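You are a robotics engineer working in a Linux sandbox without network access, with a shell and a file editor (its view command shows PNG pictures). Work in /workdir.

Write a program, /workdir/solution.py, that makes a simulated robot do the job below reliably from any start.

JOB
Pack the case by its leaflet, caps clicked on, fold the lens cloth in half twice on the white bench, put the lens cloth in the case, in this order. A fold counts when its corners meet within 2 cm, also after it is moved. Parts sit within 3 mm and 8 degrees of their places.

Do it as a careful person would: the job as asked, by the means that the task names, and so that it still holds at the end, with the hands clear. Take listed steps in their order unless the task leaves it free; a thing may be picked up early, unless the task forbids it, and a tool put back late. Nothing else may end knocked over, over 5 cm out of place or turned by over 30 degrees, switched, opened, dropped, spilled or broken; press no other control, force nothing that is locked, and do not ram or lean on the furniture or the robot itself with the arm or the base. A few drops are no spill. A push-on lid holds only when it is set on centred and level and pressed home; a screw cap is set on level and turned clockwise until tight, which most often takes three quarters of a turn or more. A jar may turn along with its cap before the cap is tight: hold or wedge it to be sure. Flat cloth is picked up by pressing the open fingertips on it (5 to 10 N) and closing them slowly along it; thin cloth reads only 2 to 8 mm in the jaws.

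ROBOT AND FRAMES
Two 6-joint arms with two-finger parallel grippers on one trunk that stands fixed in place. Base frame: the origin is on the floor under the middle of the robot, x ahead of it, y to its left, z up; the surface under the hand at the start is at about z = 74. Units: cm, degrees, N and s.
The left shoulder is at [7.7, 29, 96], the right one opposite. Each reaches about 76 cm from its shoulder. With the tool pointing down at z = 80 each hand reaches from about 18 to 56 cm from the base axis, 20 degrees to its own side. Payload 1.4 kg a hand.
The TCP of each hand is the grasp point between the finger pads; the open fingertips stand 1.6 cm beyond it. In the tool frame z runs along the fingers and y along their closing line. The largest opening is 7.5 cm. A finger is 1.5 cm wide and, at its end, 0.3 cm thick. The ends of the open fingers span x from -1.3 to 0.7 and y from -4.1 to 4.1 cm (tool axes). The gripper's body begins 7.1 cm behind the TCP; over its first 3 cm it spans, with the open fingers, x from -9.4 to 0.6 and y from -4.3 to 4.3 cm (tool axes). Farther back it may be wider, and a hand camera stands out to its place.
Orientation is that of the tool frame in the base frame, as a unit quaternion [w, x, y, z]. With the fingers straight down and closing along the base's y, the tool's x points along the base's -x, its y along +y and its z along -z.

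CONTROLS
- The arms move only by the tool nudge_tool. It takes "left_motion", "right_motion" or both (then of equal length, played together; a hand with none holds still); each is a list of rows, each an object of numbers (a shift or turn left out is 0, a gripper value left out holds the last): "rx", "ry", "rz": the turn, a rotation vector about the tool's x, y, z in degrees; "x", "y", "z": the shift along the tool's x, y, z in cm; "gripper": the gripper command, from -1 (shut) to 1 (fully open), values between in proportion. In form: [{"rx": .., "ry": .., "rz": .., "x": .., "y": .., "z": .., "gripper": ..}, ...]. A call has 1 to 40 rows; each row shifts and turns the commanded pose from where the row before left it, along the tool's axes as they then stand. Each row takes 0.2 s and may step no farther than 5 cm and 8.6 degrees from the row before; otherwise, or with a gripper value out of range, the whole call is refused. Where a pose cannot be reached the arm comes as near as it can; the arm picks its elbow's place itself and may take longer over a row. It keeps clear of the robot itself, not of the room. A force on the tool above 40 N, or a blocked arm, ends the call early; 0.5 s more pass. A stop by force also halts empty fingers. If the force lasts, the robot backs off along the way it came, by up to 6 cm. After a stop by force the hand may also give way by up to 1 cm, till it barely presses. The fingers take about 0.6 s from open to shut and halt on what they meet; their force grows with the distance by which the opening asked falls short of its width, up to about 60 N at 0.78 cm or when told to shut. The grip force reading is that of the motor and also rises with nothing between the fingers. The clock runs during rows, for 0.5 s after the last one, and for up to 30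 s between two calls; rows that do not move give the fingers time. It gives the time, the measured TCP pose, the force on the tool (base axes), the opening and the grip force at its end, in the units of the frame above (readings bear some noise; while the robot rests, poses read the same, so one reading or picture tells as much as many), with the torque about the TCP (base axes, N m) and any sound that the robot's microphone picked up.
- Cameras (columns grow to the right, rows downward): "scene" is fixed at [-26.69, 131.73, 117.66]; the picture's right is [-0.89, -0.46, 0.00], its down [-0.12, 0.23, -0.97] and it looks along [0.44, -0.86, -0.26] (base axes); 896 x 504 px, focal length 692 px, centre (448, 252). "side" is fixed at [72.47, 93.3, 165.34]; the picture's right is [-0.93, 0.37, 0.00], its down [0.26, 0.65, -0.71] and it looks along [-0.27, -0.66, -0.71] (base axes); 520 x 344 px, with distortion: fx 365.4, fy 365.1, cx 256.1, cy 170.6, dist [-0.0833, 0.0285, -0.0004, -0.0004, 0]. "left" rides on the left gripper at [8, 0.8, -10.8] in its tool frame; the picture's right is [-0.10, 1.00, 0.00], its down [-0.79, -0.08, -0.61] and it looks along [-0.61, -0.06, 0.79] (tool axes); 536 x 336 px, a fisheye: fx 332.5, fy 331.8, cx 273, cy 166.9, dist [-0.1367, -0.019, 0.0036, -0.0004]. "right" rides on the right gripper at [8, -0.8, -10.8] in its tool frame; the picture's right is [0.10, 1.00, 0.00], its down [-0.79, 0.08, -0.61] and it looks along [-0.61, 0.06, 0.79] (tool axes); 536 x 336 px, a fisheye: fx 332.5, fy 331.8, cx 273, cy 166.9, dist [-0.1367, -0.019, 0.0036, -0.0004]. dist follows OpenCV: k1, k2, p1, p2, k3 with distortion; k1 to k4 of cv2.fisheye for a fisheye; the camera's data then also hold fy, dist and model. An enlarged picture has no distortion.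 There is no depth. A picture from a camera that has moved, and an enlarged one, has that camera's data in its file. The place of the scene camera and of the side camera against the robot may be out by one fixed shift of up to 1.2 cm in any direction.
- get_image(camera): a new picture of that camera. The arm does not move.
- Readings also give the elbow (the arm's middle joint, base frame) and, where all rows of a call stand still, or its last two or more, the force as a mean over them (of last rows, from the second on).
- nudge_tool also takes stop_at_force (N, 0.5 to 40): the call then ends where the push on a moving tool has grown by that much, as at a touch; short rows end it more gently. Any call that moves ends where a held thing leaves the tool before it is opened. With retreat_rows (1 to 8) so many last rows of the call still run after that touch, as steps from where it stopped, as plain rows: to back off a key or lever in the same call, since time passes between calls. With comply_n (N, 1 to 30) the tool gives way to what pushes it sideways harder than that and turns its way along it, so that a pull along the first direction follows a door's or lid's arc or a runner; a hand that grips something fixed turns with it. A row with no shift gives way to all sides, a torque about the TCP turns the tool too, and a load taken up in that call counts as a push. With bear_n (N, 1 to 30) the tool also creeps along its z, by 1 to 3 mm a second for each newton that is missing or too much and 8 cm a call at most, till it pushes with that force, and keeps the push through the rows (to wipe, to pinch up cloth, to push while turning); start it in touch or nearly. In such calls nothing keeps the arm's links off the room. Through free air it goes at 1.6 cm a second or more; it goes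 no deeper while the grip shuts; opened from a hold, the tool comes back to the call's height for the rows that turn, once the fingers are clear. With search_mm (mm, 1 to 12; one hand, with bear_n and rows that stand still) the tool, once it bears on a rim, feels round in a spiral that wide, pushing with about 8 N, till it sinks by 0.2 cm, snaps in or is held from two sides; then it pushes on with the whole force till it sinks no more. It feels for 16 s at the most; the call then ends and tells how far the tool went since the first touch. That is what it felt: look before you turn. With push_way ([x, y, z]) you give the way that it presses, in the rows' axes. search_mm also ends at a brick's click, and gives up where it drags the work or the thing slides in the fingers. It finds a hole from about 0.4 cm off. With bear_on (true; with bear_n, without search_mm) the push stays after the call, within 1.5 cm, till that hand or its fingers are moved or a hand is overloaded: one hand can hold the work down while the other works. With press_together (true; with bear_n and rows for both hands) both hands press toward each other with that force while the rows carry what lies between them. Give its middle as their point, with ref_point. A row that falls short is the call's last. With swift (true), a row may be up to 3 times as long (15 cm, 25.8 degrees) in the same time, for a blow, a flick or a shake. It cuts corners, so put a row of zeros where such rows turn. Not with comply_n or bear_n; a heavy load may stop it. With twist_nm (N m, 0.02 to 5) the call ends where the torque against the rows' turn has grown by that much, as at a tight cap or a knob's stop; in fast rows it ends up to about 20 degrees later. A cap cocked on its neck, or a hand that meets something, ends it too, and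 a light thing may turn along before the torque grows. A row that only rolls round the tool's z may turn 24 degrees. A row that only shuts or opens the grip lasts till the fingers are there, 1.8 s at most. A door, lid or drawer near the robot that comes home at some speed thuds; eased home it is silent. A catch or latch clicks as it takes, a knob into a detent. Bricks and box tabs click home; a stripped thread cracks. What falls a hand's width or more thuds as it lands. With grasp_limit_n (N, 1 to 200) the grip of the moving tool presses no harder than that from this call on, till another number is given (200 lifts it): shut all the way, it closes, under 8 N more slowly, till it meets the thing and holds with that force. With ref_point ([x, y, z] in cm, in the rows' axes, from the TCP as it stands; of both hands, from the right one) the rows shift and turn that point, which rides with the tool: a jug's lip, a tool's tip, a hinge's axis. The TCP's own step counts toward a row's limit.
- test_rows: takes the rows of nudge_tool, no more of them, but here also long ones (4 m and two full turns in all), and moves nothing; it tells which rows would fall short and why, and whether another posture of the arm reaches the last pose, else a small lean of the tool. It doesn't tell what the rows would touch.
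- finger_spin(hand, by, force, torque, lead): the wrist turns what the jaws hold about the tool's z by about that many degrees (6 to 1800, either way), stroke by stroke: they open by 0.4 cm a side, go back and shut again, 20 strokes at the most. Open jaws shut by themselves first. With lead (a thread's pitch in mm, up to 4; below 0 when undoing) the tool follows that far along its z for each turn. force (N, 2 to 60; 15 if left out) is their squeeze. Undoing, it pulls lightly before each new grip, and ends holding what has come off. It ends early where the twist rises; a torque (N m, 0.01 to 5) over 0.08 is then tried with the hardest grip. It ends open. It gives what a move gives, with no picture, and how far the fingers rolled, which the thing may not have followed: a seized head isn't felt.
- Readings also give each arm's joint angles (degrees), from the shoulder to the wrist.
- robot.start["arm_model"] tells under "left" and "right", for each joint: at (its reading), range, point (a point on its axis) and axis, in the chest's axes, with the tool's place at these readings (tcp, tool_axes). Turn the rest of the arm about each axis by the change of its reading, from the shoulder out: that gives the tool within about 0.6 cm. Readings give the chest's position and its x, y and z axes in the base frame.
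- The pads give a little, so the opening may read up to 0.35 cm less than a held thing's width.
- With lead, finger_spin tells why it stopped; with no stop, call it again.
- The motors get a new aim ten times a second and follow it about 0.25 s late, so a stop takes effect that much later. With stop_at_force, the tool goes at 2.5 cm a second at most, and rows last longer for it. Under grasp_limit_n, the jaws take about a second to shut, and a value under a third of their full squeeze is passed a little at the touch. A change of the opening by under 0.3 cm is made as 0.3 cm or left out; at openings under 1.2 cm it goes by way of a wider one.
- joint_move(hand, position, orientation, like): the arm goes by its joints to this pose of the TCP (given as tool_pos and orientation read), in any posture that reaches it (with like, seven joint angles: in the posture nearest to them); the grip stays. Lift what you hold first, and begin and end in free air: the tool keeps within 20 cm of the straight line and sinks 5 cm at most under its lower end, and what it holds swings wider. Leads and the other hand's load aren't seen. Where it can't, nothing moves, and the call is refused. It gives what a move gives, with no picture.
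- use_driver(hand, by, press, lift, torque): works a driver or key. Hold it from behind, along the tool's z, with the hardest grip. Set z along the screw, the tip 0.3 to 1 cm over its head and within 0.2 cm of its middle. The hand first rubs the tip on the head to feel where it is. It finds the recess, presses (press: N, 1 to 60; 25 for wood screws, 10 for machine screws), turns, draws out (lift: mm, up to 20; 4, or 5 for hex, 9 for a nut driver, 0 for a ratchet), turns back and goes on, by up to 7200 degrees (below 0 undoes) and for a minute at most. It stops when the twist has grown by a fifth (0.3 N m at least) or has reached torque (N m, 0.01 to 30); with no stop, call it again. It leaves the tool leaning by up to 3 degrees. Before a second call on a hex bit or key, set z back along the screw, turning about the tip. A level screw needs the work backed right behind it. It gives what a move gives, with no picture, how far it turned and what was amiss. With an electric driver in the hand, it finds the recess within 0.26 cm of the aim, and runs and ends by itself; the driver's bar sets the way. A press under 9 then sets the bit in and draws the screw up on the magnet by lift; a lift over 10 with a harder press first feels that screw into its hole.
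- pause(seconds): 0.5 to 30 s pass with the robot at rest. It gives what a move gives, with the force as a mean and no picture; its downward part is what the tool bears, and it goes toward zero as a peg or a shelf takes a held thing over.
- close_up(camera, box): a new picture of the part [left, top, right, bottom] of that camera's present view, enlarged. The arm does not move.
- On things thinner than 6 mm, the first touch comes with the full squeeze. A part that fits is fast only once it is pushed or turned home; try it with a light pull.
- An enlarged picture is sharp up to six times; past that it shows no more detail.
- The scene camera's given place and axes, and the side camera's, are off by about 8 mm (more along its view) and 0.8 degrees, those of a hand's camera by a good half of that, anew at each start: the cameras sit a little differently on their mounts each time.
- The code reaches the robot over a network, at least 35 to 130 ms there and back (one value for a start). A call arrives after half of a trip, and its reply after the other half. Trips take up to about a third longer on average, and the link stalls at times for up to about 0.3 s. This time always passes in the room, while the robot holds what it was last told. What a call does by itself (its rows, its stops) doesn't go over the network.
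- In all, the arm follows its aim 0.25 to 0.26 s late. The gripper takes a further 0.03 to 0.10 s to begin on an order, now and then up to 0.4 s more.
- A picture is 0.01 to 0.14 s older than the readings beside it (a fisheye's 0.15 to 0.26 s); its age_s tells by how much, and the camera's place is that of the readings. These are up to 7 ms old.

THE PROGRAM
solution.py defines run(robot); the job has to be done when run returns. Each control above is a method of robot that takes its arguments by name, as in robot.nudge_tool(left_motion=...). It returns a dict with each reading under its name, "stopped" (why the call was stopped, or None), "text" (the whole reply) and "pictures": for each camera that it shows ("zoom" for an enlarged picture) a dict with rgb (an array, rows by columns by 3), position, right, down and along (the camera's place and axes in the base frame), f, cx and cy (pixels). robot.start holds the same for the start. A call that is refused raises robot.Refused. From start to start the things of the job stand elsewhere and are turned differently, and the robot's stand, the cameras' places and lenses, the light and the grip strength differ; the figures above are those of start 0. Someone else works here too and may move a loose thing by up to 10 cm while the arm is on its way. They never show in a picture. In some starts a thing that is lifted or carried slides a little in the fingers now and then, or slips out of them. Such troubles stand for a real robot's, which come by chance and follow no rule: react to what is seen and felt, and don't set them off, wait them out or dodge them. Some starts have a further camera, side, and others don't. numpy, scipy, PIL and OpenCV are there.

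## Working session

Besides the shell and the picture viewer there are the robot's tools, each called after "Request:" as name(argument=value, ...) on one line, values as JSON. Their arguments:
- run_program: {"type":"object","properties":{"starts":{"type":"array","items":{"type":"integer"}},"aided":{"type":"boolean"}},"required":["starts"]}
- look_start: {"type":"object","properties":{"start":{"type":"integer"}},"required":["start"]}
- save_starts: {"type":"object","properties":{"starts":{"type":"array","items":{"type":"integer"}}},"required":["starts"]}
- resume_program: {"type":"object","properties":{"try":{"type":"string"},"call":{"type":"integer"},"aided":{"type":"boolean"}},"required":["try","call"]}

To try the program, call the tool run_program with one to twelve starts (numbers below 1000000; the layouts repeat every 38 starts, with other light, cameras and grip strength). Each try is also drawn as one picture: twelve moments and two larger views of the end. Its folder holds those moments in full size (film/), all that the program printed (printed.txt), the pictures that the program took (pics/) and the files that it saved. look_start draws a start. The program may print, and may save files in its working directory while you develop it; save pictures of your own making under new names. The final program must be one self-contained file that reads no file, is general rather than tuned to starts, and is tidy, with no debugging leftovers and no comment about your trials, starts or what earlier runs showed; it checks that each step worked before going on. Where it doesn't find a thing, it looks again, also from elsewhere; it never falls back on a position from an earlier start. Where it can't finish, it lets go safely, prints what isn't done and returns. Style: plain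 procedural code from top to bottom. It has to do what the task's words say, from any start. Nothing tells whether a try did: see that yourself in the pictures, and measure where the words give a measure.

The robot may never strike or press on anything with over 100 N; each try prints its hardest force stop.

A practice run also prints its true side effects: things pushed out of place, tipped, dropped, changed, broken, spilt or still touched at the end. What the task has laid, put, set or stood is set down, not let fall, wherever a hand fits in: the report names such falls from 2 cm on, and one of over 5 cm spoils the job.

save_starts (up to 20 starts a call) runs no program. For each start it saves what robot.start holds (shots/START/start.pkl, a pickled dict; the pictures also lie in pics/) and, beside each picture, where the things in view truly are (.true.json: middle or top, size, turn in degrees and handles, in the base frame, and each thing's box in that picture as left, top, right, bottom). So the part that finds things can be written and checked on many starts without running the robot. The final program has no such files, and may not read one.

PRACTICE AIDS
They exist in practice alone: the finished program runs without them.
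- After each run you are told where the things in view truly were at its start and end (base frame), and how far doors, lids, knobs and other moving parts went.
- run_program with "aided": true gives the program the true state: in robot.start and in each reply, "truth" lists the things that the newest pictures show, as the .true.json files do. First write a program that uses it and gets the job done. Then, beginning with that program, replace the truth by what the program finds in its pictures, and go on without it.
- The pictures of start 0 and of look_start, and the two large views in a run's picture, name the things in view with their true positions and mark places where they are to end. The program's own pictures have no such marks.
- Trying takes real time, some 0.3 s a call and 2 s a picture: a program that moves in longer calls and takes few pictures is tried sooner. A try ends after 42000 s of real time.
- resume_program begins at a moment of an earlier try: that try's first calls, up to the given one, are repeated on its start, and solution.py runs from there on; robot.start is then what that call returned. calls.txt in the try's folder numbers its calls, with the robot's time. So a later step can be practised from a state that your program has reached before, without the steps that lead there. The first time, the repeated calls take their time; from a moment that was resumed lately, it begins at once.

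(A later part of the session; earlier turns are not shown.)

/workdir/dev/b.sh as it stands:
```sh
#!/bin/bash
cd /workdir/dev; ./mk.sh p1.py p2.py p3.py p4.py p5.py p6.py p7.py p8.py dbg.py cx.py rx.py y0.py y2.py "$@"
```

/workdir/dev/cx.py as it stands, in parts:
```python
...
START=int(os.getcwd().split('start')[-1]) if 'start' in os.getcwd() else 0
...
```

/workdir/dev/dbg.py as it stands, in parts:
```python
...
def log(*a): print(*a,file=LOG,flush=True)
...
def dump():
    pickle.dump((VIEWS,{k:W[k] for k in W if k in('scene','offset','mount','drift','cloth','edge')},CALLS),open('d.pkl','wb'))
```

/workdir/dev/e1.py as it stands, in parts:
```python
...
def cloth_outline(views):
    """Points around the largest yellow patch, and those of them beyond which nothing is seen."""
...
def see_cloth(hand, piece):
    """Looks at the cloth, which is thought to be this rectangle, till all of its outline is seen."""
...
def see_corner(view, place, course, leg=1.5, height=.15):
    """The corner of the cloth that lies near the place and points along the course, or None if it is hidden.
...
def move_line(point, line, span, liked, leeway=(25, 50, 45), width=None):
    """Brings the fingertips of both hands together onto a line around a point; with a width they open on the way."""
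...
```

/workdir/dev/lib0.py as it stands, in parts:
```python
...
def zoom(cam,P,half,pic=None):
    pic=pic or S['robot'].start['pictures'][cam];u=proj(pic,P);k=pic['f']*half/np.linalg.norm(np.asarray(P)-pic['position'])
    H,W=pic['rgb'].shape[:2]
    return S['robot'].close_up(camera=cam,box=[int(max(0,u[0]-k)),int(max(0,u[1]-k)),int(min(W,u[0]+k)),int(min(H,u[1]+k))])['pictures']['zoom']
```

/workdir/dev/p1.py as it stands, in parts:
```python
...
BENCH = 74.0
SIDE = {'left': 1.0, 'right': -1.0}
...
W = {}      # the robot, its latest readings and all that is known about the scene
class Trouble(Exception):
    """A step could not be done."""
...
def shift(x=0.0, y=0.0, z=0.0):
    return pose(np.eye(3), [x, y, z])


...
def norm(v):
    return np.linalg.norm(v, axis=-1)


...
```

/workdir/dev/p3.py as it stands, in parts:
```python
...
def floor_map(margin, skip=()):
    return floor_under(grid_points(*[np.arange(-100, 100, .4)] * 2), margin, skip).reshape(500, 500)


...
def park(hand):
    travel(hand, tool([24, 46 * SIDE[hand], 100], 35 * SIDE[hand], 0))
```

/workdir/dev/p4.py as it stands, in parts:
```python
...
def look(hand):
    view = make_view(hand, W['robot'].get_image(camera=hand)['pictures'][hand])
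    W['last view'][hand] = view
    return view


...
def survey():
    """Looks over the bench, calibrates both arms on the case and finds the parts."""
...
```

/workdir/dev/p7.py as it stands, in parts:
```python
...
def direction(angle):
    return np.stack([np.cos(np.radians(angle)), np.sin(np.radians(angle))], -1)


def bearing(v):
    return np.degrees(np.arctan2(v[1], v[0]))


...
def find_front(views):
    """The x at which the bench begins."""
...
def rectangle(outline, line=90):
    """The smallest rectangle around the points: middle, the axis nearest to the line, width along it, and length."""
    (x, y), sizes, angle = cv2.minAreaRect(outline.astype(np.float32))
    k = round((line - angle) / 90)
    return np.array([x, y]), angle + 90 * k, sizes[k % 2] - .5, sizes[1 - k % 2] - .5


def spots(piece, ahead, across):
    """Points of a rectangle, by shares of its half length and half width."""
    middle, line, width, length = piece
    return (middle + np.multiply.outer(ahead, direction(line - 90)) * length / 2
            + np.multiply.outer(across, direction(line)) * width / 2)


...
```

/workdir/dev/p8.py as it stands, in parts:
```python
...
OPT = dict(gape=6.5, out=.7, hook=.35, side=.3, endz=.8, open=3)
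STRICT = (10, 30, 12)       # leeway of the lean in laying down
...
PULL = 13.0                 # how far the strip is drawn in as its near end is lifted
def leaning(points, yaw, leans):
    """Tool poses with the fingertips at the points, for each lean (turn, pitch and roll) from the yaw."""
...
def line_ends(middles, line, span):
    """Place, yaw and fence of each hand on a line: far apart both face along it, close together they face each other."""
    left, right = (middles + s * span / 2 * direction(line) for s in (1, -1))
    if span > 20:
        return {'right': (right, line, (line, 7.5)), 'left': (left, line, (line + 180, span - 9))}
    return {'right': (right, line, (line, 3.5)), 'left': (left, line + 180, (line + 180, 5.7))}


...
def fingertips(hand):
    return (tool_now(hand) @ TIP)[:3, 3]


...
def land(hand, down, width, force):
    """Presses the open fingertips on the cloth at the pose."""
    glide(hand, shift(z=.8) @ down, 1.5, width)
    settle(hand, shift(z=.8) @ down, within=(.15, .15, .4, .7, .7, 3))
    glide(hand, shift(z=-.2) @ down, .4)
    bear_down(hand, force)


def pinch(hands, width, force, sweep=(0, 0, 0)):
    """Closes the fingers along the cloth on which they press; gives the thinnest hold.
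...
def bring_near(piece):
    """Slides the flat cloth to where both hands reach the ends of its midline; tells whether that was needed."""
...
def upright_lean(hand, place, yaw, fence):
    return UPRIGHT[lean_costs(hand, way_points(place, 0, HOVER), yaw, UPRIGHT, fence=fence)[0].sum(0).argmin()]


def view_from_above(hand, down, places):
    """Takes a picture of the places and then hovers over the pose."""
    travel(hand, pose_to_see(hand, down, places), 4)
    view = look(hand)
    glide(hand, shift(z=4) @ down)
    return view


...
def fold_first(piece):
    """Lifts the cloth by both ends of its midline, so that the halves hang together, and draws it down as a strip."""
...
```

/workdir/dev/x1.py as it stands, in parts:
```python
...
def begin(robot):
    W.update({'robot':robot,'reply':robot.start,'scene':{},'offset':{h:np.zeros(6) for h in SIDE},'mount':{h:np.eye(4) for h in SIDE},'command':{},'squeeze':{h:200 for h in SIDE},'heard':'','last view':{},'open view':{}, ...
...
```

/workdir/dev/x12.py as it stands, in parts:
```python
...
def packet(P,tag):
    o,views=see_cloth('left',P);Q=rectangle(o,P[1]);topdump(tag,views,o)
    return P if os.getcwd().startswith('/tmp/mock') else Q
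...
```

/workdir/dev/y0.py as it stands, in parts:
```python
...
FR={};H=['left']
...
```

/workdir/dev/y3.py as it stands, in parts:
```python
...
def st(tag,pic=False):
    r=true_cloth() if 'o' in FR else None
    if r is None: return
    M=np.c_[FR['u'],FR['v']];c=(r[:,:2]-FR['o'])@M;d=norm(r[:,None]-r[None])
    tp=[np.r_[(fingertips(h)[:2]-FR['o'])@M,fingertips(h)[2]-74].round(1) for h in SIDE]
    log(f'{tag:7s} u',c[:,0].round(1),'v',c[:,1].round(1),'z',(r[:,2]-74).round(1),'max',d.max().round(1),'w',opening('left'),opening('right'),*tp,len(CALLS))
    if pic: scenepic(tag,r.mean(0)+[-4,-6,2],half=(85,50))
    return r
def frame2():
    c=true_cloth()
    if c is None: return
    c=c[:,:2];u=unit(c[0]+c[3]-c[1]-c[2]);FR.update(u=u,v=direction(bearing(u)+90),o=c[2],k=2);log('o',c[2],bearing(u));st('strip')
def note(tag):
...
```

View /workdir/v/a.png

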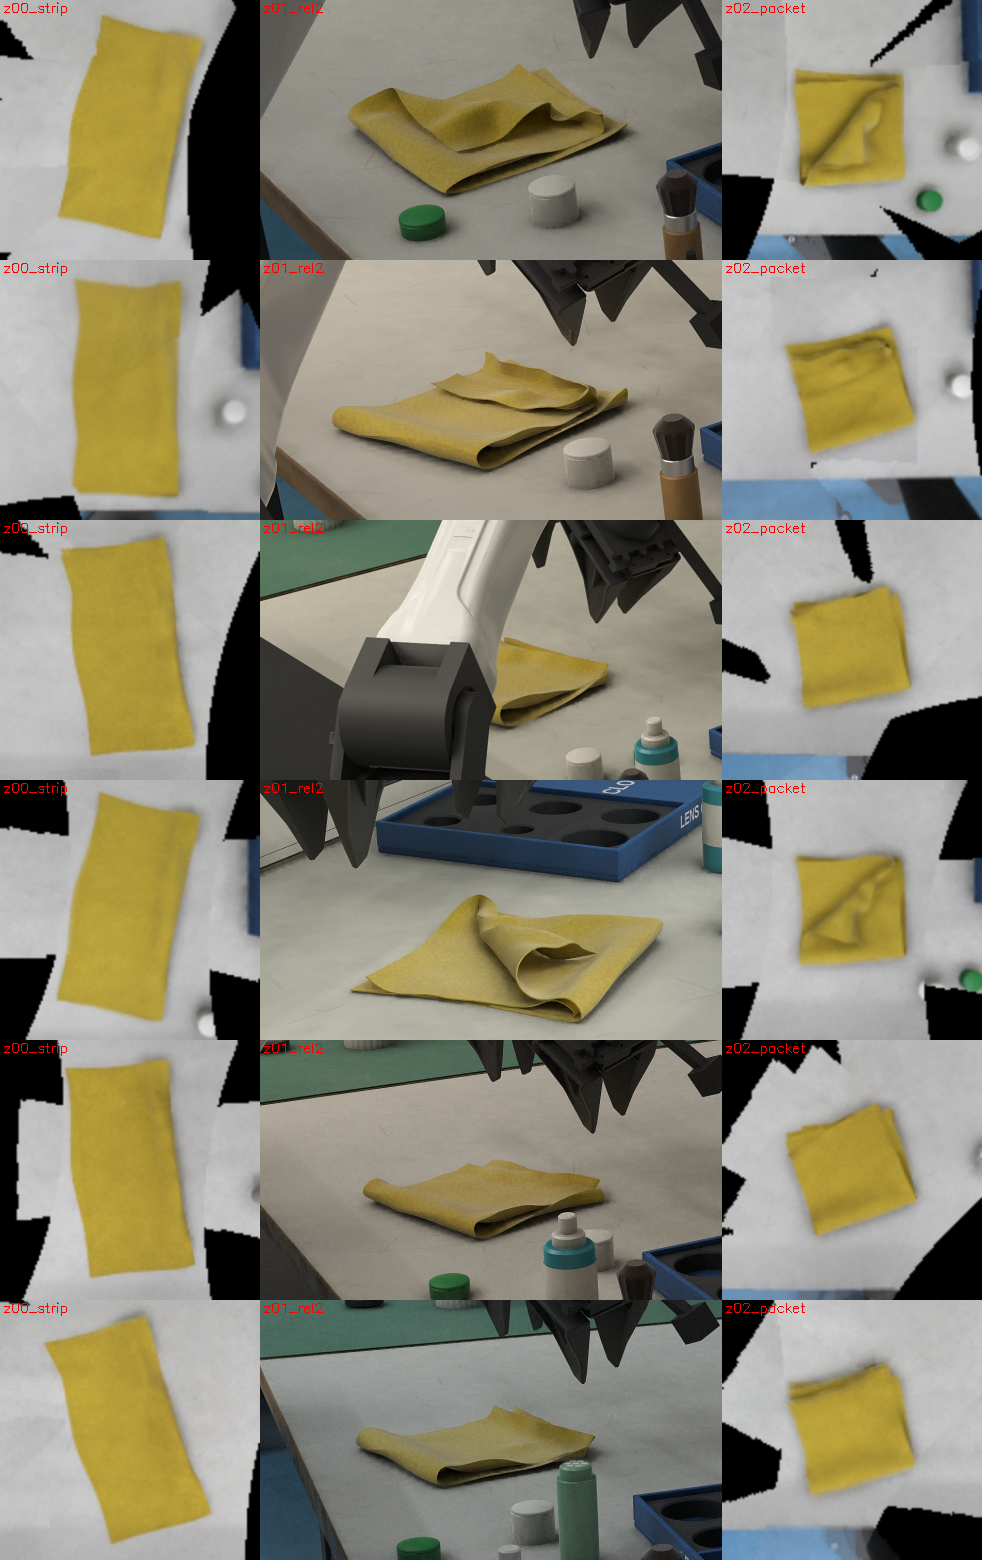

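```bash
cd /workdir/dev; cat > x29.py <<'EOF'


def fold_second(piece):
    middle, line, width, length = piece
    axes, gape, inl, over = direction(line + np.array([-90, 0])), OPT['gape'], OPT['inl'], OPT['over']
    ahead, heights = axes[0], {'left': .15, 'right': 1.2}
    leans, downs, corners = {}, {}, {}
    park('left')
    for hand, (place, yaw, fence) in line_ends(spots(piece, -1, 0) + (gape / 2 - OPT['out']) * ahead - (inl - 1.1) / 2 * axes[1], line, width - 1.1 - inl).items():
        if inl > 2: fence = fence[0], 3.5
        leans[hand], corner = upright_lean(hand, place, yaw, fence), spots(piece, -1, SIDE[hand])
        down = leaning(np.r_[place, BENCH], yaw, leans[hand] + [0, 0, 3 * SIDE[hand]])[0]
        seen = see_corner(view_from_above(hand, down, [corner]), corner, line + 90 - 45 * SIDE[hand])
        note(('aim', hand, corner, seen))
        corners[hand] = corner if seen is None else seen
        downs[hand] = shift(*corners[hand] - corner) @ down
    note(('fold', *leans.values()))
    for hand, down in downs.items():
        land(hand, down, gape, 6)
    s = -1 if over else 1
    mirrored = {hand: ((fingertips(hand)[:2] - corners[hand]) @ axes.T + [gape / 2 - OPT['hook'], -OPT['side']]) * [-s, 1] @ axes
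                for hand in SIDE}
    note('landed2');zoom('landed',5,0,'left')
    if pinch(SIDE, gape, 6, np.r_[ahead, 0]) < .08:
        raise Trouble('the hands did not get the cloth')
    note('shut2');zoom('shut',5,0,'left')
    start, across = (fingertips('left') + fingertips('right'))[:2] / 2, (fingertips('left') - fingertips('right'))[:2]
    span = norm(across) - .2
    for along, z in ((.9, 3), (0, 13), (-2, 21), (-4, 26.5), (0, 24), (5, 19.5), (10, 15), (14, 11.5)) if over else ((.9, 3), (-6, 13), (-3, 10.5)):
        move_line(np.r_[start + along * ahead, BENCH + z], bearing(across), span, leans)
        if z in (26.5,19.5): st('z%d'%z,True)
    note('way2')
    far = {hand: spots(piece, -1, SIDE[hand]) + 1.5 * ahead if over else spots(piece, 1, SIDE[hand]) - PULL * ahead for hand in SIDE}
    for along, z in ((-9, 9),) * over + ((-5.5, 5.5), (-2.5, 3), (0, 1.8), (0, OPT['endz'])):
        left, right = (far[hand] + mirrored[hand] for hand in SIDE)
        end_line = np.clip(bearing(left - right), line - 10, line + 10)
        end = left - span / 2 * direction(end_line)
        move_line(np.r_[end + s * along * ahead, BENCH + z], end_line, span, leans, STRICT)
        for hand in SIDE if z == 1.8 else ['left'] if z > 1 else ():
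            seen = see_corner(look(hand), far[hand], line - s * (90 - 45 * SIDE[hand]), height=heights[hand])
            note(('aim', 'far', hand, far[hand], seen, mirrored[hand] @ axes.T))
            if seen is not None:
                far = {'right': far['right'] + seen - far[hand], 'left': far['left'], hand: seen}
    note('laid2')
    end = end - 2.5 * ahead if over else end + (2.3 - mirrored['left'] @ ahead) * ahead
    move_line(np.r_[end, BENCH + OPT['endz']], end_line, span, leans, STRICT, 5.5 if over else 3)
    note('stroked2')
    move_line(np.r_[end, BENCH + 7], end_line, span + 2, leans)
    note('rel2');zoom('rel',7,-3,'left')
    park('right')
    W['active'] = 'left'
    return far['left'] - [s * length / 4, width / 2] @ axes, line, width, length / 2


def run(robot):
    begin(robot);OPT.update(gape=4.7,out=.9,hook=.8,inl=1.1,over=0);OPT.update(VAR.get(START,VAR[0]));print(VAR.get(START))
    try:
        views=survey();o,_=cloth_outline(views);W['front']=find_front(views)
        W['floor']=floor_map(1.5);P=rectangle(o)
        for attempt in range(4):
            o,views=see_cloth('left',P);P=rectangle(o)
            if attempt==3 or not bring_near(P): break
        dump();log('FLAT call',len(CALLS),P)
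        Q=packet(fold_first(P),'strip');dump();log('STRIP call',len(CALLS),Q);frame2();FR['pics']=('rel2',)
        Q=fold_second(Q);dump();log('PACKET call',len(CALLS),Q)
    except Exception: log(traceback.format_exc());print('FAILED',traceback.format_exc()[-100:])
    dump()


VAR={0:dict(over=1),137:dict(over=1),122:dict(over=1),125:dict(over=1),119:dict(over=1),144:dict(over=1),194:dict(over=1),
     175:dict(inl=4),160:dict(inl=4),163:dict(inl=4),157:dict(inl=2.8),182:dict(inl=2.8),232:dict(inl=5)}
EOF
./b.sh y3.py x29.py; time timeout 550 python3 mock.py 23; tail -22 /tmp/mock/log.txt
```

```text
{'over': 1}
fold 1 gap 28.4 28.3 shear -0.5 -0.5
rel2 u [ 14.3 -13.8 -14.3  13.8] v [ 14.2  14.2 -14.2 -14.2] max 40.3
MOCK 23 done 78 calls 224 s sim 50 s real
strip   u [28.6  0.5  0.  28.1] v [28.4 28.3  0.  -0. ] z [0.1 0.1 0.1 0.1] max 40.3 w 7.5 3.5 [22.  20.3 16.4] [-63.9  21.   24.3] 73
cost look at the cloth 0.7
aim right [33.2  11.52] None
cost look at the cloth 0.7
aim left [35.63 25.27] None
fold [ 0. 35.  0.] [ 0. 25.  0.]
   settle True 0 [ 0.03  0.04  0.13  0.12 -0.09  0.  ]
   settle True 0 [ 0.05 -0.    0.08 -0.01 -0.15  0.  ]
landed2 u [28.6  0.5  0.  28.1] v [28.4 28.3  0.  -0. ] z [0.1 0.1 0.1 0.1] max 40.3 w 4.7 4.7 [ 6.8 27.9 -0. ] [-8.4 26.6 -0. ] 86
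shut2   u [28.6  0.5  0.  28.1] v [28.4 28.3  0.  -0. ] z [0.1 0.1 0.1 0.1] max 40.3 w 0.2 0.2 [ 7.2 25.2  0. ] [-8.  23.6 -0. ] 91
z26     u [28.6  0.5  0.  28.1] v [28.4 28.3  0.  -0. ] z [0.1 0.1 0.1 0.1] max 40.3 w 0.2 0.2 [ 6.7 29.1 26.4] [-8.3 27.6 26.3] 97
z19     u [28.6  0.5  0.  28.1] v [28.4 28.3  0.  -0. ] z [0.1 0.1 0.1 0.1] max 40.3 w 0.2 0.2 [ 7.5 20.2 19.4] [-7.5 18.7 19.4] 99
way2    u [28.6  0.5  0.  28.1] v [28.4 28.3  0.  -0. ] z [0.1 0.1 0.1 0.1] max 40.3 w 0.2 0.2 [ 8.4 11.3 11.4] [-6.6  9.7 11.4] 101
aim far left [37.1  25.01] None [ 1.56 -1.19]
aim far left [37.1  25.01] None [ 1.56 -1.19]
aim far left [37.1  25.01] None [ 1.56 -1.19]
aim far left [37.1  25.01] None [ 1.56 -1.19]
aim far right [34.68 11.26] None [ 1.45 -2.55]
laid2   u [28.6  0.5  0.  28.1] v [28.4 28.3  0.  -0. ] z [0.1 0.1 0.1 0.1] max 40.3 w 0.2 0.2 [ 6.8 24.9  0.7] [-8.3 23.6  0.7] 111
stroked2 u [28.6  0.5  0.  28.1] v [28.4 28.3  0.  -0. ] z [0.1 0.1 0.1 0.1] max 40.3 w 5.5 5.5 [ 6.5 27.4  0.7] [-8.5 26.1  0.7] 112
rel2    u [28.6  0.5  0.  28.1] v [28.4 28.3  0.  -0. ] z [0.1 0.1 0.1 0.1] max 40.3 w 5.5 5.5 [ 7.5 27.5  6.9] [-9.5 26.   6.9] 113
PACKET call 116 (array([42.68, 16.94]), 80, 13.966816902160645, 13.79511547088623)
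real	0m50.186s
user	1m7.588s
sys	0m3.150s
```

Request:
run_program(starts=[137,122,125,119,144,194,175,160,163,157,182,232], aided=true)

```text
start 137: the program ran to its end; ended at 245 s after 133 calls; force stops 0; side effects: none; picture: runs/070_start137/film.png
truly, at the start (base frame, cm): polish tin middle [35.1, -39.2, 75.6], turned 99.0 degrees; eye loupe middle [44.4, -17.0, 75.8], turned 0.0 degrees; lens brush middle [43.0, -9.6, 77.8], turned -24.0 degrees; dust blower middle [37.4, -20.7, 78.6], turned -95.0 degrees; swab tube middle [32.8, -27.6, 77.5], turned -59.0 degrees; lens cleaner middle [43.8, -31.3, 78.1], turned 73.0 degrees; cleaner cap middle [41.1, 3.3, 75.3], turned -56.0 degrees; swab cap middle [33.9, 7.1, 74.7], turned -25.0 degrees; polish cap middle [33.4, -12.1, 74.6], turned 20.0 degrees; lens cloth middle [51.1, 27.6, 74.0], its own corners [[40.8, 45.5, 74.1], [33.4, 18.4, 74.1], [60.6, 10.4, 74.1], [68.1, 37.5, 74.1]], 100% lying open; white bench top [64.0, 3.5, 74.0], turned -90.0 degrees; case top [58.0, -20.9, 74.5], turned -90.0 degrees; blue case middle [58.0, -14.5, 75.2], turned -90.0 degrees
truly, at the end (base frame, cm): polish tin middle [35.1, -39.2, 75.6], turned 99.0 degrees; eye loupe middle [44.4, -17.0, 75.8], turned 0.0 degrees; lens brush middle [43.0, -9.6, 77.8], turned -24.0 degrees; dust blower middle [37.4, -20.7, 78.6], turned -95.0 degrees; swab tube middle [32.8, -27.6, 77.5], turned -59.0 degrees; lens cleaner middle [43.8, -31.3, 78.1], turned 73.0 degrees; cleaner cap middle [41.1, 3.3, 75.3], turned -56.0 degrees; swab cap middle [33.9, 7.1, 74.7], turned -25.0 degrees; polish cap middle [33.4, -12.1, 74.6], turned 20.0 degrees; lens cloth middle [41.4, 18.5, 74.5], its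 own corners [[36.5, 26.6, 74.1], [35.9, 25.8, 74.5], [36.8, 25.9, 74.6], [35.0, 24.7, 74.1]], 26% lying open; white bench top [64.0, 3.5, 74.0], turned -90.0 degrees; case top [58.0, -20.9, 74.5], turned -90.0 degrees; blue case middle [58.0, -14.5, 75.2], turned -90.0 degrees
{'over': 1}
fold 1 gap 1.2 -0.1 shear -0.1 -0.1
rel2 u [ 0.3 -0.2  0.7 -0.8] v [ 0.9  0.   0.3 -1.3] max 2.4

start 122: the program ran to its end; ended at 274 s after 148 calls; force stops 0; side effects: none; picture: runs/070_start122/film.png
truly, at the start (base frame, cm): polish tin middle [41.1, -10.8, 75.6], turned -3.0 degrees; eye loupe middle [34.8, -17.7, 75.8], turned 104.0 degrees; lens brush middle [42.3, -1.6, 77.8], turned 65.0 degrees; dust blower middle [47.3, -39.2, 78.6], turned 63.0 degrees; swab tube middle [33.3, -25.3, 77.5], turned -130.0 degrees; lens cleaner middle [42.4, -24.7, 78.1], turned -38.0 degrees; cleaner cap middle [41.7, 9.1, 75.3], turned -91.0 degrees; swab cap middle [32.6, 3.0, 74.7], turned 162.0 degrees; polish cap middle [43.9, -18.2, 74.6], turned 85.0 degrees; lens cloth middle [54.9, 33.3, 74.0], its own corners [[37.9, 45.0, 74.1], [43.1, 17.3, 74.1], [71.0, 22.0, 74.1], [65.9, 49.7, 74.1]], 100% lying open; white bench top [64.0, 8.5, 74.0], turned -90.0 degrees; case top [58.0, -15.9, 74.5], turned -90.0 degrees; blue case middle [58.0, -9.5, 75.2], turned -90.0 degrees
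truly, at the end (base frame, cm): polish tin middle [41.1, -10.8, 75.6], turned -3.0 degrees; eye loupe middle [34.8, -17.7, 75.8], turned 104.0 degrees; lens brush middle [42.3, -1.6, 77.8], turned 65.0 degrees; dust blower middle [47.3, -39.2, 78.6], turned 63.0 degrees; swab tube middle [33.3, -25.3, 77.5], turned -130.0 degrees; lens cleaner middle [42.4, -24.7, 78.1], turned -38.0 degrees; cleaner cap middle [41.7, 9.1, 75.3], turned -91.0 degrees; swab cap middle [32.6, 3.0, 74.7], turned 162.0 degrees; polish cap middle [43.9, -18.2, 74.6], turned 85.0 degrees; lens cloth middle [41.1, 23.8, 74.5], its own corners [[36.1, 31.7, 74.1], [36.0, 31.4, 74.3], [35.9, 31.6, 74.1], [34.2, 29.1, 74.1]], 26% lying open; white bench top [64.0, 8.5, 74.0], turned -90.0 degrees; case top [58.0, -15.9, 74.5], turned -90.0 degrees
{'over': 1}
fold 1 gap 1.2 0.2 shear -0.3 -0.3
rel2 u [ 0.5  0.4  0.3 -1.3] v [ 0.8  0.5  0.7 -1.9] max 3.2

start 125: the program ran to its end; ended at 256 s after 136 calls; force stops 0; side effects: none; picture: runs/070_start125/film.png
truly, at the start (base frame, cm): polish tin middle [38.0, -22.0, 75.6], turned -149.0 degrees; eye loupe middle [39.4, -46.9, 75.8], turned -65.0 degrees; lens brush middle [28.4, -19.5, 77.8], turned 173.0 degrees; dust blower middle [30.0, -39.6, 78.6], turned -156.0 degrees; swab tube middle [38.0, -32.6, 77.5], turned -173.0 degrees; lens cleaner middle [34.2, -14.1, 78.1], turned 105.0 degrees; cleaner cap middle [33.0, -5.1, 75.3], turned 153.0 degrees; swab cap middle [38.8, -6.2, 74.7], turned -56.0 degrees; polish cap middle [29.2, -28.3, 74.6], turned 79.0 degrees; lens cloth middle [51.2, 20.3, 74.0], its own corners [[39.4, 37.3, 74.1], [34.4, 9.7, 74.1], [62.2, 4.1, 74.1], [67.3, 31.7,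 74.1]], 100% lying open; white bench top [59.0, -6.5, 74.0], turned -90.0 degrees; case top [53.0, -30.9, 74.5], turned -90.0 degrees; blue case middle [53.0, -24.5, 75.2], turned -90.0 degrees
truly, at the end (base frame, cm): polish tin middle [38.0, -22.0, 75.6], turned -149.0 degrees; eye loupe middle [39.4, -46.9, 75.8], turned -65.0 degrees; lens brush middle [28.4, -19.5, 77.8], turned 173.0 degrees; dust blower middle [30.0, -39.6, 78.6], turned -156.0 degrees; swab tube middle [38.0, -32.6, 77.5], turned -173.0 degrees; lens cleaner middle [34.2, -14.1, 78.1], turned 105.0 degrees; cleaner cap middle [33.0, -5.1, 75.3], turned 153.0 degrees; swab cap middle [38.8, -6.2, 74.7], turned -56.0 degrees; polish cap middle [29.2, -28.3, 74.6], turned 79.0 degrees; lens cloth middle [36.5, 16.2, 74.5], its own corners [[31.1, 23.3, 74.1], [29.7, 23.2, 74.5], [30.2, 23.3, 74.9], [28.7, 19.4, 74.1]], 27% lying open; white bench top [59.0, -6.5, 74.0], turned -90.0 degrees; case top [53.0, -30.9, 74.5], turned -90.0 degrees
{'over': 1}
fold 1 gap 1.4 -0.1 shear -0.0 0.0
rel2 u [ 1.3 -0.1  0.4 -1.7] v [ 0.8  0.9  0.9 -2.7] max 4.6

start 119: the program ran to its end; ended at 279 s after 147 calls; force stops 0; side effects: none; picture: runs/070_start119/film.png
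truly, at the start (base frame, cm): polish tin middle [38.4, -30.8, 75.6], turned 38.0 degrees; eye loupe middle [37.1, -14.2, 75.8], turned -1.0 degrees; lens brush middle [30.1, -13.9, 77.8], turned -83.0 degrees; dust blower middle [44.8, -44.4, 78.6], turned 178.0 degrees; swab tube middle [28.4, -23.6, 77.5], turned 72.0 degrees; lens cleaner middle [37.7, -4.5, 78.1], turned 145.0 degrees; cleaner cap middle [31.8, 7.7, 75.3], turned 27.0 degrees; swab cap middle [33.0, 2.2, 74.7], turned 22.0 degrees; polish cap middle [36.9, -22.5, 74.6], turned -29.0 degrees; lens cloth middle [47.9, 27.9, 74.0], its own corners [[32.5, 41.6, 74.1], [34.2, 13.5, 74.1], [62.5, 14.7, 74.1], [60.8, 42.8, 74.1]], 100% lying open; white bench top [59.0, 3.5, 74.0], turned -90.0 degrees; case top [53.0, -20.9, 74.5], turned -90.0 degrees; blue case middle [53.0, -14.5, 75.2], turned -90.0 degrees
truly, at the end (base frame, cm): polish tin middle [38.4, -30.8, 75.6], turned 38.0 degrees; eye loupe middle [37.1, -14.2, 75.8], turned -1.0 degrees; lens brush middle [30.1, -13.9, 77.8], turned -83.0 degrees; dust blower middle [44.8, -44.4, 78.6], turned 178.0 degrees; swab tube middle [28.4, -23.6, 77.5], turned 72.0 degrees; lens cleaner middle [37.7, -4.5, 78.1], turned 145.0 degrees; cleaner cap middle [39.4, 7.3, 75.3], turned 27.0 degrees; swab cap middle [33.0, 2.2, 74.7], turned 22.0 degrees; polish cap middle [36.9, -22.5, 74.6], turned -29.0 degrees; lens cloth middle [35.4, 20.6, 74.9], its own corners [[34.5, 29.9, 74.1], [34.5, 28.7, 74.5], [39.3, 24.4, 74.1], [32.5, 22.7, 74.1]], 26% lying open; white bench top [59.0, 3.5, 74.0], turned -90.0 degrees; case top [53.0, -20.9, 74.5], turned -90.0 degrees
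{'over': 1}
fold 1 gap 0.9 -0.1 shear -0.2 -0.2
rel2 u [-1.4 -1.2  4.4 -1.9] v [ 3.3  2.1 -1.1 -4.2] max 7.5

start 144: the program ran to its end; ended at 257 s after 138 calls; force stops 0; side effects: none; picture: runs/070_start144/film.png
truly, at the start (base frame, cm): polish tin middle [40.2, -47.1, 75.6], turned -83.0 degrees; eye loupe middle [38.0, -30.1, 75.8], turned 155.0 degrees; lens brush middle [36.6, -22.4, 77.8], turned -58.0 degrees; dust blower middle [31.2, -43.0, 78.6], turned -77.0 degrees; swab tube middle [24.5, -21.0, 77.5], turned 141.0 degrees; lens cleaner middle [35.9, -13.5, 78.1], turned 143.0 degrees; cleaner cap middle [41.7, -3.4, 75.3], turned -29.0 degrees; swab cap middle [30.8, -3.3, 74.7], turned 1.0 degrees; polish cap middle [30.8, -22.9, 74.6], turned -96.0 degrees; lens cloth middle [46.5, 15.8, 74.0], its own corners [[27.8, 24.5, 74.1], [37.6, -1.7, 74.1], [64.3, 7.4, 74.1], [54.6, 33.8, 74.1]], 100% lying open; white bench top [59.0, -6.5, 74.0], turned -90.0 degrees; case top [53.0, -30.9, 74.5], turned -90.0 degrees; blue case middle [53.0, -24.5, 75.2], turned -90.0 degrees
truly, at the end (base frame, cm): polish tin middle [40.2, -47.1, 75.6], turned -83.0 degrees; eye loupe middle [38.0, -30.1, 75.8], turned 155.0 degrees; lens brush middle [36.6, -22.4, 77.8], turned -58.0 degrees; dust blower middle [31.2, -43.0, 78.6], turned -77.0 degrees; swab tube middle [24.5, -21.0, 77.5], turned 141.0 degrees; lens cleaner middle [35.9, -13.5, 78.1], turned 143.0 degrees; cleaner cap middle [41.7, -3.4, 75.3], turned -29.0 degrees; swab cap middle [30.8, -3.3, 74.7], turned 1.0 degrees; polish cap middle [30.8, -22.9, 74.6], turned -96.0 degrees; lens cloth middle [36.3, 14.4, 75.1], its own corners [[33.1, 21.3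, 74.1], [31.5, 19.9, 75.4], [31.4, 20.4, 75.5], [32.1, 19.5, 74.0]], 24% lying open; white bench top [59.0, -6.5, 74.0], turned -90.0 degrees; case top [53.0, -30.9, 74.5], turned -90.0 degrees
{'over': 1}
fold 1 gap 0.9 -0.3 shear 0.1 -0.1
rel2 u [ 1.2 -0.6 -0.6 -0. ] v [ 0.9 -0.3  0.2 -0.8] max 2.5

start 194: the program ran to its end; ended at 225 s after 135 calls; force stops 0; side effects: none; picture: runs/070_start194/film.png
truly, at the start (base frame, cm): polish tin middle [31.2, -34.3, 75.6], turned -82.0 degrees; eye loupe middle [37.9, -22.4, 75.8], turned -93.0 degrees; lens brush middle [37.7, -28.2, 77.8], turned 51.0 degrees; dust blower middle [34.0, -43.2, 78.6], turned 106.0 degrees; swab tube middle [38.0, -8.8, 77.5], turned -84.0 degrees; lens cleaner middle [29.7, -26.4, 78.1], turned -116.0 degrees; cleaner cap middle [36.3, -3.0, 75.3], turned 171.0 degrees; swab cap middle [28.4, -4.0, 74.7], turned -64.0 degrees; polish cap middle [29.4, -19.3, 74.6], turned -78.0 degrees; lens cloth middle [47.6, 25.7, 74.0], its own corners [[33.2, 40.5, 74.1], [32.8, 12.4, 74.1], [61.1, 11.4, 74.1], [61.6, 39.5, 74.1]], 100% lying open; white bench top [59.0, -1.5, 74.0], turned -90.0 degrees; case top [53.0, -25.9, 74.5], turned -90.0 degrees; blue case middle [53.0, -19.5, 75.2], turned -90.0 degrees
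truly, at the end (base frame, cm): polish tin middle [31.2, -34.3, 75.6], turned -82.0 degrees; eye loupe middle [37.9, -22.4, 75.8], turned -93.0 degrees; lens brush middle [37.7, -28.2, 77.8], turned 51.0 degrees; dust blower middle [34.0, -43.2, 78.6], turned 106.0 degrees; swab tube middle [38.0, -8.8, 77.5], turned -84.0 degrees; lens cleaner middle [29.7, -26.4, 78.1], turned -116.0 degrees; cleaner cap middle [32.2, 3.5, 75.3], turned 168.0 degrees; swab cap middle [28.4, -4.0, 74.7], turned -64.0 degrees; polish cap middle [29.4, -19.3, 74.6], turned -78.0 degrees; lens cloth middle [32.3, 18.5, 75.2], its own corners [[29.2, 24.5, 74.1], [28.7, 24.2, 74.1], [28.8, 23.8, 74.1], [25.9, 22.1, 74.1]], 21% lying open; white bench top [59.0, -1.5, 74.0], turned -90.0 degrees; case top [53.0, -25.9, 74.5], turned -90.0 degrees
{'over': 1}
fold 1 gap 1.7 0.4 shear -0.2 -0.1
rel2 u [ 1.3  0.7  0.7 -2.6] v [ 0.5  0.3 -0.1 -0.8] max 4.1

start 175: the program ran to its end; ended at 243 s after 121 calls; force stops 0; side effects: none; picture: runs/070_start175/film.png
truly, at the start (base frame, cm): polish tin middle [35.1, -39.2, 75.6], turned 99.0 degrees; eye loupe middle [44.4, -17.0, 75.8], turned 0.0 degrees; lens brush middle [43.0, -9.6, 77.8], turned -24.0 degrees; dust blower middle [37.4, -20.7, 78.6], turned -95.0 degrees; swab tube middle [32.8, -27.6, 77.5], turned -59.0 degrees; lens cleaner middle [43.8, -31.3, 78.1], turned 73.0 degrees; cleaner cap middle [41.1, 3.3, 75.3], turned -56.0 degrees; swab cap middle [33.9, 7.1, 74.7], turned -25.0 degrees; polish cap middle [33.4, -12.1, 74.6], turned 20.0 degrees; lens cloth middle [51.1, 27.5, 74.0], its own corners [[40.8, 45.5, 74.1], [33.4, 18.4, 74.1], [60.6, 10.4, 74.1], [68.1, 37.5, 74.1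]], 100% lying open; white bench top [64.0, 3.5, 74.0], turned -90.0 degrees; case top [58.0, -20.9, 74.5], turned -90.0 degrees; blue case middle [58.0, -14.5, 75.2], turned -90.0 degrees
truly, at the end (base frame, cm): polish tin middle [35.1, -39.2, 75.6], turned 99.0 degrees; eye loupe middle [44.4, -17.0, 75.8], turned 0.0 degrees; lens brush middle [43.0, -9.6, 77.8], turned -24.0 degrees; dust blower middle [37.4, -20.7, 78.6], turned -95.0 degrees; swab tube middle [32.8, -27.6, 77.5], turned -59.0 degrees; lens cleaner middle [43.8, -31.3, 78.1], turned 73.0 degrees; cleaner cap middle [41.1, 3.3, 75.3], turned -56.0 degrees; swab cap middle [33.9, 7.1, 74.7], turned -25.0 degrees; polish cap middle [33.4, -12.1, 74.6], turned 20.0 degrees; lens cloth middle [43.3, 19.6, 74.4], its own corners [[49.8, 27.5, 74.1], [53.4, 22.0, 74.1], [51.3, 22.9, 74.2], [49.1, 26.2, 74.1]], 31% lying open; white bench top [64.0, 3.5, 74.0], turned -90.0 degrees; case top [58.0, -20.9, 74.5], turned -90.0 degrees; blue case middle [58.0, -14.5, 75.2], turned -90.0 degrees
{'inl': 4}
fold 1 gap 0.5 -0.1 shear -0.7 -0.6
rel2 u [-1.7  3.   0.8 -2.1] v [ 2.5 -2.1 -1.6  1.1] max 6.6

start 160: the program ran to its end; ended at 290 s after 139 calls; force stops 0; side effects: none; picture: runs/070_start160/film.png
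truly, at the start (base frame, cm): polish tin middle [41.2, -10.8, 75.6], turned -3.0 degrees; eye loupe middle [34.8, -17.7, 75.8], turned 104.0 degrees; lens brush middle [42.3, -1.6, 77.8], turned 65.0 degrees; dust blower middle [47.3, -39.2, 78.6], turned 63.0 degrees; swab tube middle [33.3, -25.2, 77.5], turned -130.0 degrees; lens cleaner middle [42.4, -24.7, 78.1], turned -38.0 degrees; cleaner cap middle [41.7, 9.1, 75.3], turned -91.0 degrees; swab cap middle [32.6, 3.0, 74.7], turned 162.0 degrees; polish cap middle [43.9, -18.2, 74.6], turned 85.0 degrees; lens cloth middle [54.9, 33.3, 74.0], its own corners [[37.9, 45.0, 74.1], [43.0, 17.3, 74.1], [71.0, 22.0, 74.1], [65.9, 49.7, 74.1]], 100% lying open; white bench top [64.0, 8.5, 74.0], turned -90.0 degrees; case top [58.0, -15.9, 74.5], turned -90.0 degrees
truly, at the end (base frame, cm): polish tin middle [41.2, -10.8, 75.6], turned -3.0 degrees; eye loupe middle [34.8, -17.7, 75.8], turned 104.0 degrees; lens brush middle [42.3, -1.6, 77.8], turned 65.0 degrees; dust blower middle [47.3, -39.2, 78.6], turned 63.0 degrees; swab tube middle [33.3, -25.2, 77.5], turned -130.0 degrees; lens cleaner middle [42.4, -24.7, 78.1], turned -38.0 degrees; cleaner cap middle [41.7, 9.1, 75.3], turned -91.0 degrees; swab cap middle [32.6, 3.0, 74.7], turned 162.0 degrees; polish cap middle [43.9, -18.2, 74.6], turned 85.0 degrees; lens cloth middle [41.3, 23.8, 74.4], its own corners [[45.9, 32.6, 74.2], [50.0, 27.9, 75.4], [48.1, 26.6, 76.3], [45.3, 31.5, 74.1]], 31% lying open; white bench top [64.0, 8.5, 74.0], turned -90.0 degrees; case top [58.0, -15.9, 74.5], turned -90.0 degrees; blue case middle [58.0, -9.5, 75.2], turned -90.0 degrees; leaflet middle [82.6, 0.2, 87.3], turned -95.0 degrees
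{'inl': 4}
fold 1 gap 0.6 -0.7 shear -0.4 -0.5
rel2 u [-1.4  2.7  0.8 -2. ] v [ 2.9 -1.7 -3.   1.8] max 6.7

start 163: the program ran to its end; ended at 249 s after 125 calls; force stops 0; side effects: none; picture: runs/070_start163/film.png
truly, at the start (base frame, cm): polish tin middle [38.0, -22.0, 75.6], turned -149.0 degrees; eye loupe middle [39.4, -46.9, 75.8], turned -65.0 degrees; lens brush middle [28.4, -19.5, 77.8], turned 173.0 degrees; dust blower middle [30.0, -39.6, 78.6], turned -156.0 degrees; swab tube middle [38.0, -32.6, 77.5], turned -173.0 degrees; lens cleaner middle [34.2, -14.1, 78.1], turned 105.0 degrees; cleaner cap middle [33.0, -5.1, 75.3], turned 153.0 degrees; swab cap middle [38.8, -6.2, 74.7], turned -56.0 degrees; polish cap middle [29.2, -28.3, 74.6], turned 79.0 degrees; lens cloth middle [51.2, 20.3, 74.0], its own corners [[39.4, 37.3, 74.1], [34.4, 9.7, 74.1], [62.2, 4.1, 74.1], [67.3, 31.7, 74.1]], 100% lying open; white bench top [59.0, -6.5, 74.0], turned -90.0 degrees; case top [53.0, -30.9, 74.5], turned -90.0 degrees; blue case middle [53.0, -24.5, 75.2], turned -90.0 degrees
truly, at the end (base frame, cm): polish tin middle [38.0, -22.0, 75.6], turned -149.0 degrees; eye loupe middle [39.4, -46.9, 75.8], turned -65.0 degrees; lens brush middle [28.4, -19.5, 77.8], turned 173.0 degrees; dust blower middle [30.0, -39.6, 78.6], turned -156.0 degrees; swab tube middle [38.0, -32.6, 77.5], turned -173.0 degrees; lens cleaner middle [34.2, -14.1, 78.1], turned 105.0 degrees; cleaner cap middle [33.0, -5.1, 75.3], turned 153.0 degrees; swab cap middle [38.8, -6.2, 74.7], turned -56.0 degrees; polish cap middle [29.2, -28.3, 74.6], turned 79.0 degrees; lens cloth middle [38.9, 14.1, 74.4], its own corners [[42.2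, 23.9, 74.1], [46.2, 20.3, 74.5], [44.5, 20.5, 75.3], [44.1, 21.0, 74.1]], 29% lying open; white bench top [59.0, -6.5, 74.0], turned -90.0 degrees; case top [53.0, -30.9, 74.5], turned -90.0 degrees; blue case middle [53.0, -24.5, 75.2], turned -90.0 degrees
{'inl': 4}
fold 1 gap 1.8 0.0 shear 0.0 0.0
rel2 u [-1.7  1.8  0.1 -0.2] v [ 2.8 -1.4 -1.  -0.4] max 5.4

start 157: the program ran to its end; ended at 258 s after 132 calls; force stops 0; side effects: none; picture: runs/070_start157/film.png
truly, at the start (base frame, cm): polish tin middle [38.4, -30.8, 75.6], turned 38.0 degrees; eye loupe middle [37.1, -14.2, 75.8], turned -1.0 degrees; lens brush middle [30.1, -13.9, 77.8], turned -83.0 degrees; dust blower middle [44.8, -44.4, 78.6], turned 178.0 degrees; swab tube middle [28.4, -23.6, 77.5], turned 72.0 degrees; lens cleaner middle [37.7, -4.5, 78.1], turned 145.0 degrees; cleaner cap middle [31.8, 7.7, 75.3], turned 27.0 degrees; swab cap middle [33.0, 2.2, 74.7], turned 22.0 degrees; polish cap middle [36.9, -22.5, 74.6], turned -29.0 degrees; lens cloth middle [47.9, 27.9, 74.0], its own corners [[32.5, 41.6, 74.1], [34.2, 13.5, 74.1], [62.5, 14.7, 74.1], [60.8, 42.8, 74.1]], 100% lying open; white bench top [59.0, 3.5, 74.0], turned -90.0 degrees; case top [53.0, -20.9, 74.5], turned -90.0 degrees; blue case middle [53.0, -14.5, 75.2], turned -90.0 degrees
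truly, at the end (base frame, cm): polish tin middle [38.4, -30.8, 75.6], turned 38.0 degrees; eye loupe middle [37.1, -14.2, 75.8], turned -1.0 degrees; lens brush middle [30.1, -13.9, 77.8], turned -83.0 degrees; dust blower middle [44.8, -44.4, 78.6], turned 178.0 degrees; swab tube middle [28.4, -23.6, 77.5], turned 72.0 degrees; lens cleaner middle [37.7, -4.5, 78.1], turned 145.0 degrees; cleaner cap middle [31.8, 7.7, 75.3], turned 27.0 degrees; swab cap middle [33.0, 2.2, 74.7], turned 22.0 degrees; polish cap middle [36.9, -22.5, 74.6], turned -29.0 degrees; lens cloth middle [42.6, 20.3, 74.4], its own corners [[50.2, 26.4, 74.1], [50.5, 25.9, 75.4], [49.1, 26.3, 75.8], [49.3, 25.4, 74.1]], 28% lying open; white bench top [59.0, 3.5, 74.0], turned -90.0 degrees; case top [53.0, -20.9, 74.5], turned -90.0 degrees; leaflet middle [76.2, -0.9, 87.3], turned -96.0 degrees; blue case middle [53.0, -14.5, 75.2], turned -90.0 degrees
{'inl': 2.8}
fold 1 gap 1.0 0.1 shear -0.3 -0.3
rel2 u [ 0.3  0.7 -0.7 -0.3] v [ 0.5  0.1  0.1 -0.7] max 2.0

start 182: the program ran to its end; ended at 241 s after 124 calls; force stops 0; side effects: none; picture: runs/070_start182/film.png
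truly, at the start (base frame, cm): polish tin middle [40.2, -47.1, 75.6], turned -83.0 degrees; eye loupe middle [38.0, -30.1, 75.8], turned 155.0 degrees; lens brush middle [36.6, -22.4, 77.8], turned -58.0 degrees; dust blower middle [31.2, -43.0, 78.6], turned -77.0 degrees; swab tube middle [24.5, -21.0, 77.5], turned 141.0 degrees; lens cleaner middle [35.8, -13.5, 78.1], turned 143.0 degrees; cleaner cap middle [41.7, -3.5, 75.3], turned -29.0 degrees; swab cap middle [30.8, -3.3, 74.7], turned 1.0 degrees; polish cap middle [30.8, -22.9, 74.6], turned -96.0 degrees; lens cloth middle [46.5, 15.8, 74.0], its own corners [[27.8, 24.5, 74.1], [37.6, -1.7, 74.1], [64.3, 7.4, 74.1], [54.6, 33.8, 74.1]], 100% lying open; white bench top [59.0, -6.5, 74.0], turned -90.0 degrees; case top [53.0, -30.9, 74.5], turned -90.0 degrees; blue case middle [53.0, -24.5, 75.2], turned -90.0 degrees
truly, at the end (base frame, cm): polish tin middle [40.2, -47.1, 75.6], turned -83.0 degrees; eye loupe middle [38.0, -30.1, 75.8], turned 155.0 degrees; lens brush middle [36.6, -22.4, 77.8], turned -58.0 degrees; dust blower middle [31.2, -43.0, 78.6], turned -77.0 degrees; swab tube middle [24.5, -21.0, 77.5], turned 141.0 degrees; lens cleaner middle [35.8, -13.5, 78.1], turned 143.0 degrees; cleaner cap middle [41.7, -3.5, 75.3], turned -29.0 degrees; swab cap middle [30.8, -3.3, 74.7], turned 1.0 degrees; polish cap middle [30.8, -22.9, 74.6], turned -96.0 degrees; lens cloth middle [39.6, 13.7, 74.4], its own corners [[43.5, 22.2, 74.2], [45.2, 21.2, 75.3], [44.1, 21.2, 75.8], [43.6, 21.5, 74.1]], 27% lying open; white bench top [59.0, -6.5, 74.0], turned -90.0 degrees; case top [53.0, -30.9, 74.5], turned -90.0 degrees; blue case middle [53.0, -24.5, 75.2], turned -90.0 degrees
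{'inl': 2.8}
fold 1 gap 0.4 -0.3 shear 0.0 -0.3
rel2 u [-0.5  1.1 -0.  -0.5] v [ 0.7 -0.5 -0.3  0. ] max 2.3

start 232: the program ran to its end; ended at 205 s after 107 calls; force stops 0; side effects: ck cloth is still touched; picture: runs/070_start232/film.png
truly, at the start (base frame, cm): polish tin middle [31.2, -34.3, 75.6], turned -82.0 degrees; eye loupe middle [37.9, -22.4, 75.8], turned -93.0 degrees; lens brush middle [37.7, -28.2, 77.8], turned 51.0 degrees; dust blower middle [34.0, -43.2, 78.6], turned 106.0 degrees; swab tube middle [38.0, -8.8, 77.5], turned -84.0 degrees; lens cleaner middle [29.7, -26.4, 78.1], turned -116.0 degrees; cleaner cap middle [36.3, -3.0, 75.3], turned 171.0 degrees; swab cap middle [28.4, -4.0, 74.7], turned -64.0 degrees; polish cap middle [29.4, -19.3, 74.6], turned -78.0 degrees; lens cloth middle [47.6, 25.7, 74.0], its own corners [[33.2, 40.5, 74.1], [32.8, 12.4, 74.1], [61.1, 11.4, 74.1], [61.6, 39.5, 74.1]], 100% lying open; white bench top [59.0, -1.5, 74.0], turned -90.0 degrees; case top [53.0, -25.9, 74.5], turned -90.0 degrees; blue case middle [53.0, -19.5, 75.2], turned -90.0 degrees
truly, at the end (base frame, cm): polish tin middle [31.2, -34.3, 75.6], turned -82.0 degrees; eye loupe middle [37.9, -22.4, 75.8], turned -93.0 degrees; lens brush middle [37.7, -28.2, 77.8], turned 51.0 degrees; dust blower middle [34.0, -43.2, 78.6], turned 106.0 degrees; swab tube middle [38.0, -8.8, 77.5], turned -84.0 degrees; lens cleaner middle [29.7, -26.4, 78.1], turned -116.0 degrees; cleaner cap middle [36.3, -3.0, 75.3], turned 171.0 degrees; swab cap middle [28.4, -4.0, 74.7], turned -64.0 degrees; polish cap middle [29.4, -19.3, 74.6], turned -78.0 degrees; lens cloth middle [42.5, 20.0, 74.2], its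 own corners [[53.5, 31.7, 74.1], [27.4, 21.0, 74.1], [27.3, 21.4, 74.1], [54.0, 30.2, 74.1]], 51% lying open; white bench top [59.0, -1.5, 74.0], turned -90.0 degrees; case top [53.0, -25.9, 74.5], turned -90.0 degrees; blue case middle [53.0, -19.5, 75.2], turned -90.0 degrees
{'inl': 5}
fold 1 gap 1.7 0.0 shear -0.1 0.0
FAILED aise Trouble('the hands did not get the cloth')
<run_path>.Trouble: the hands did not get the cloth
```

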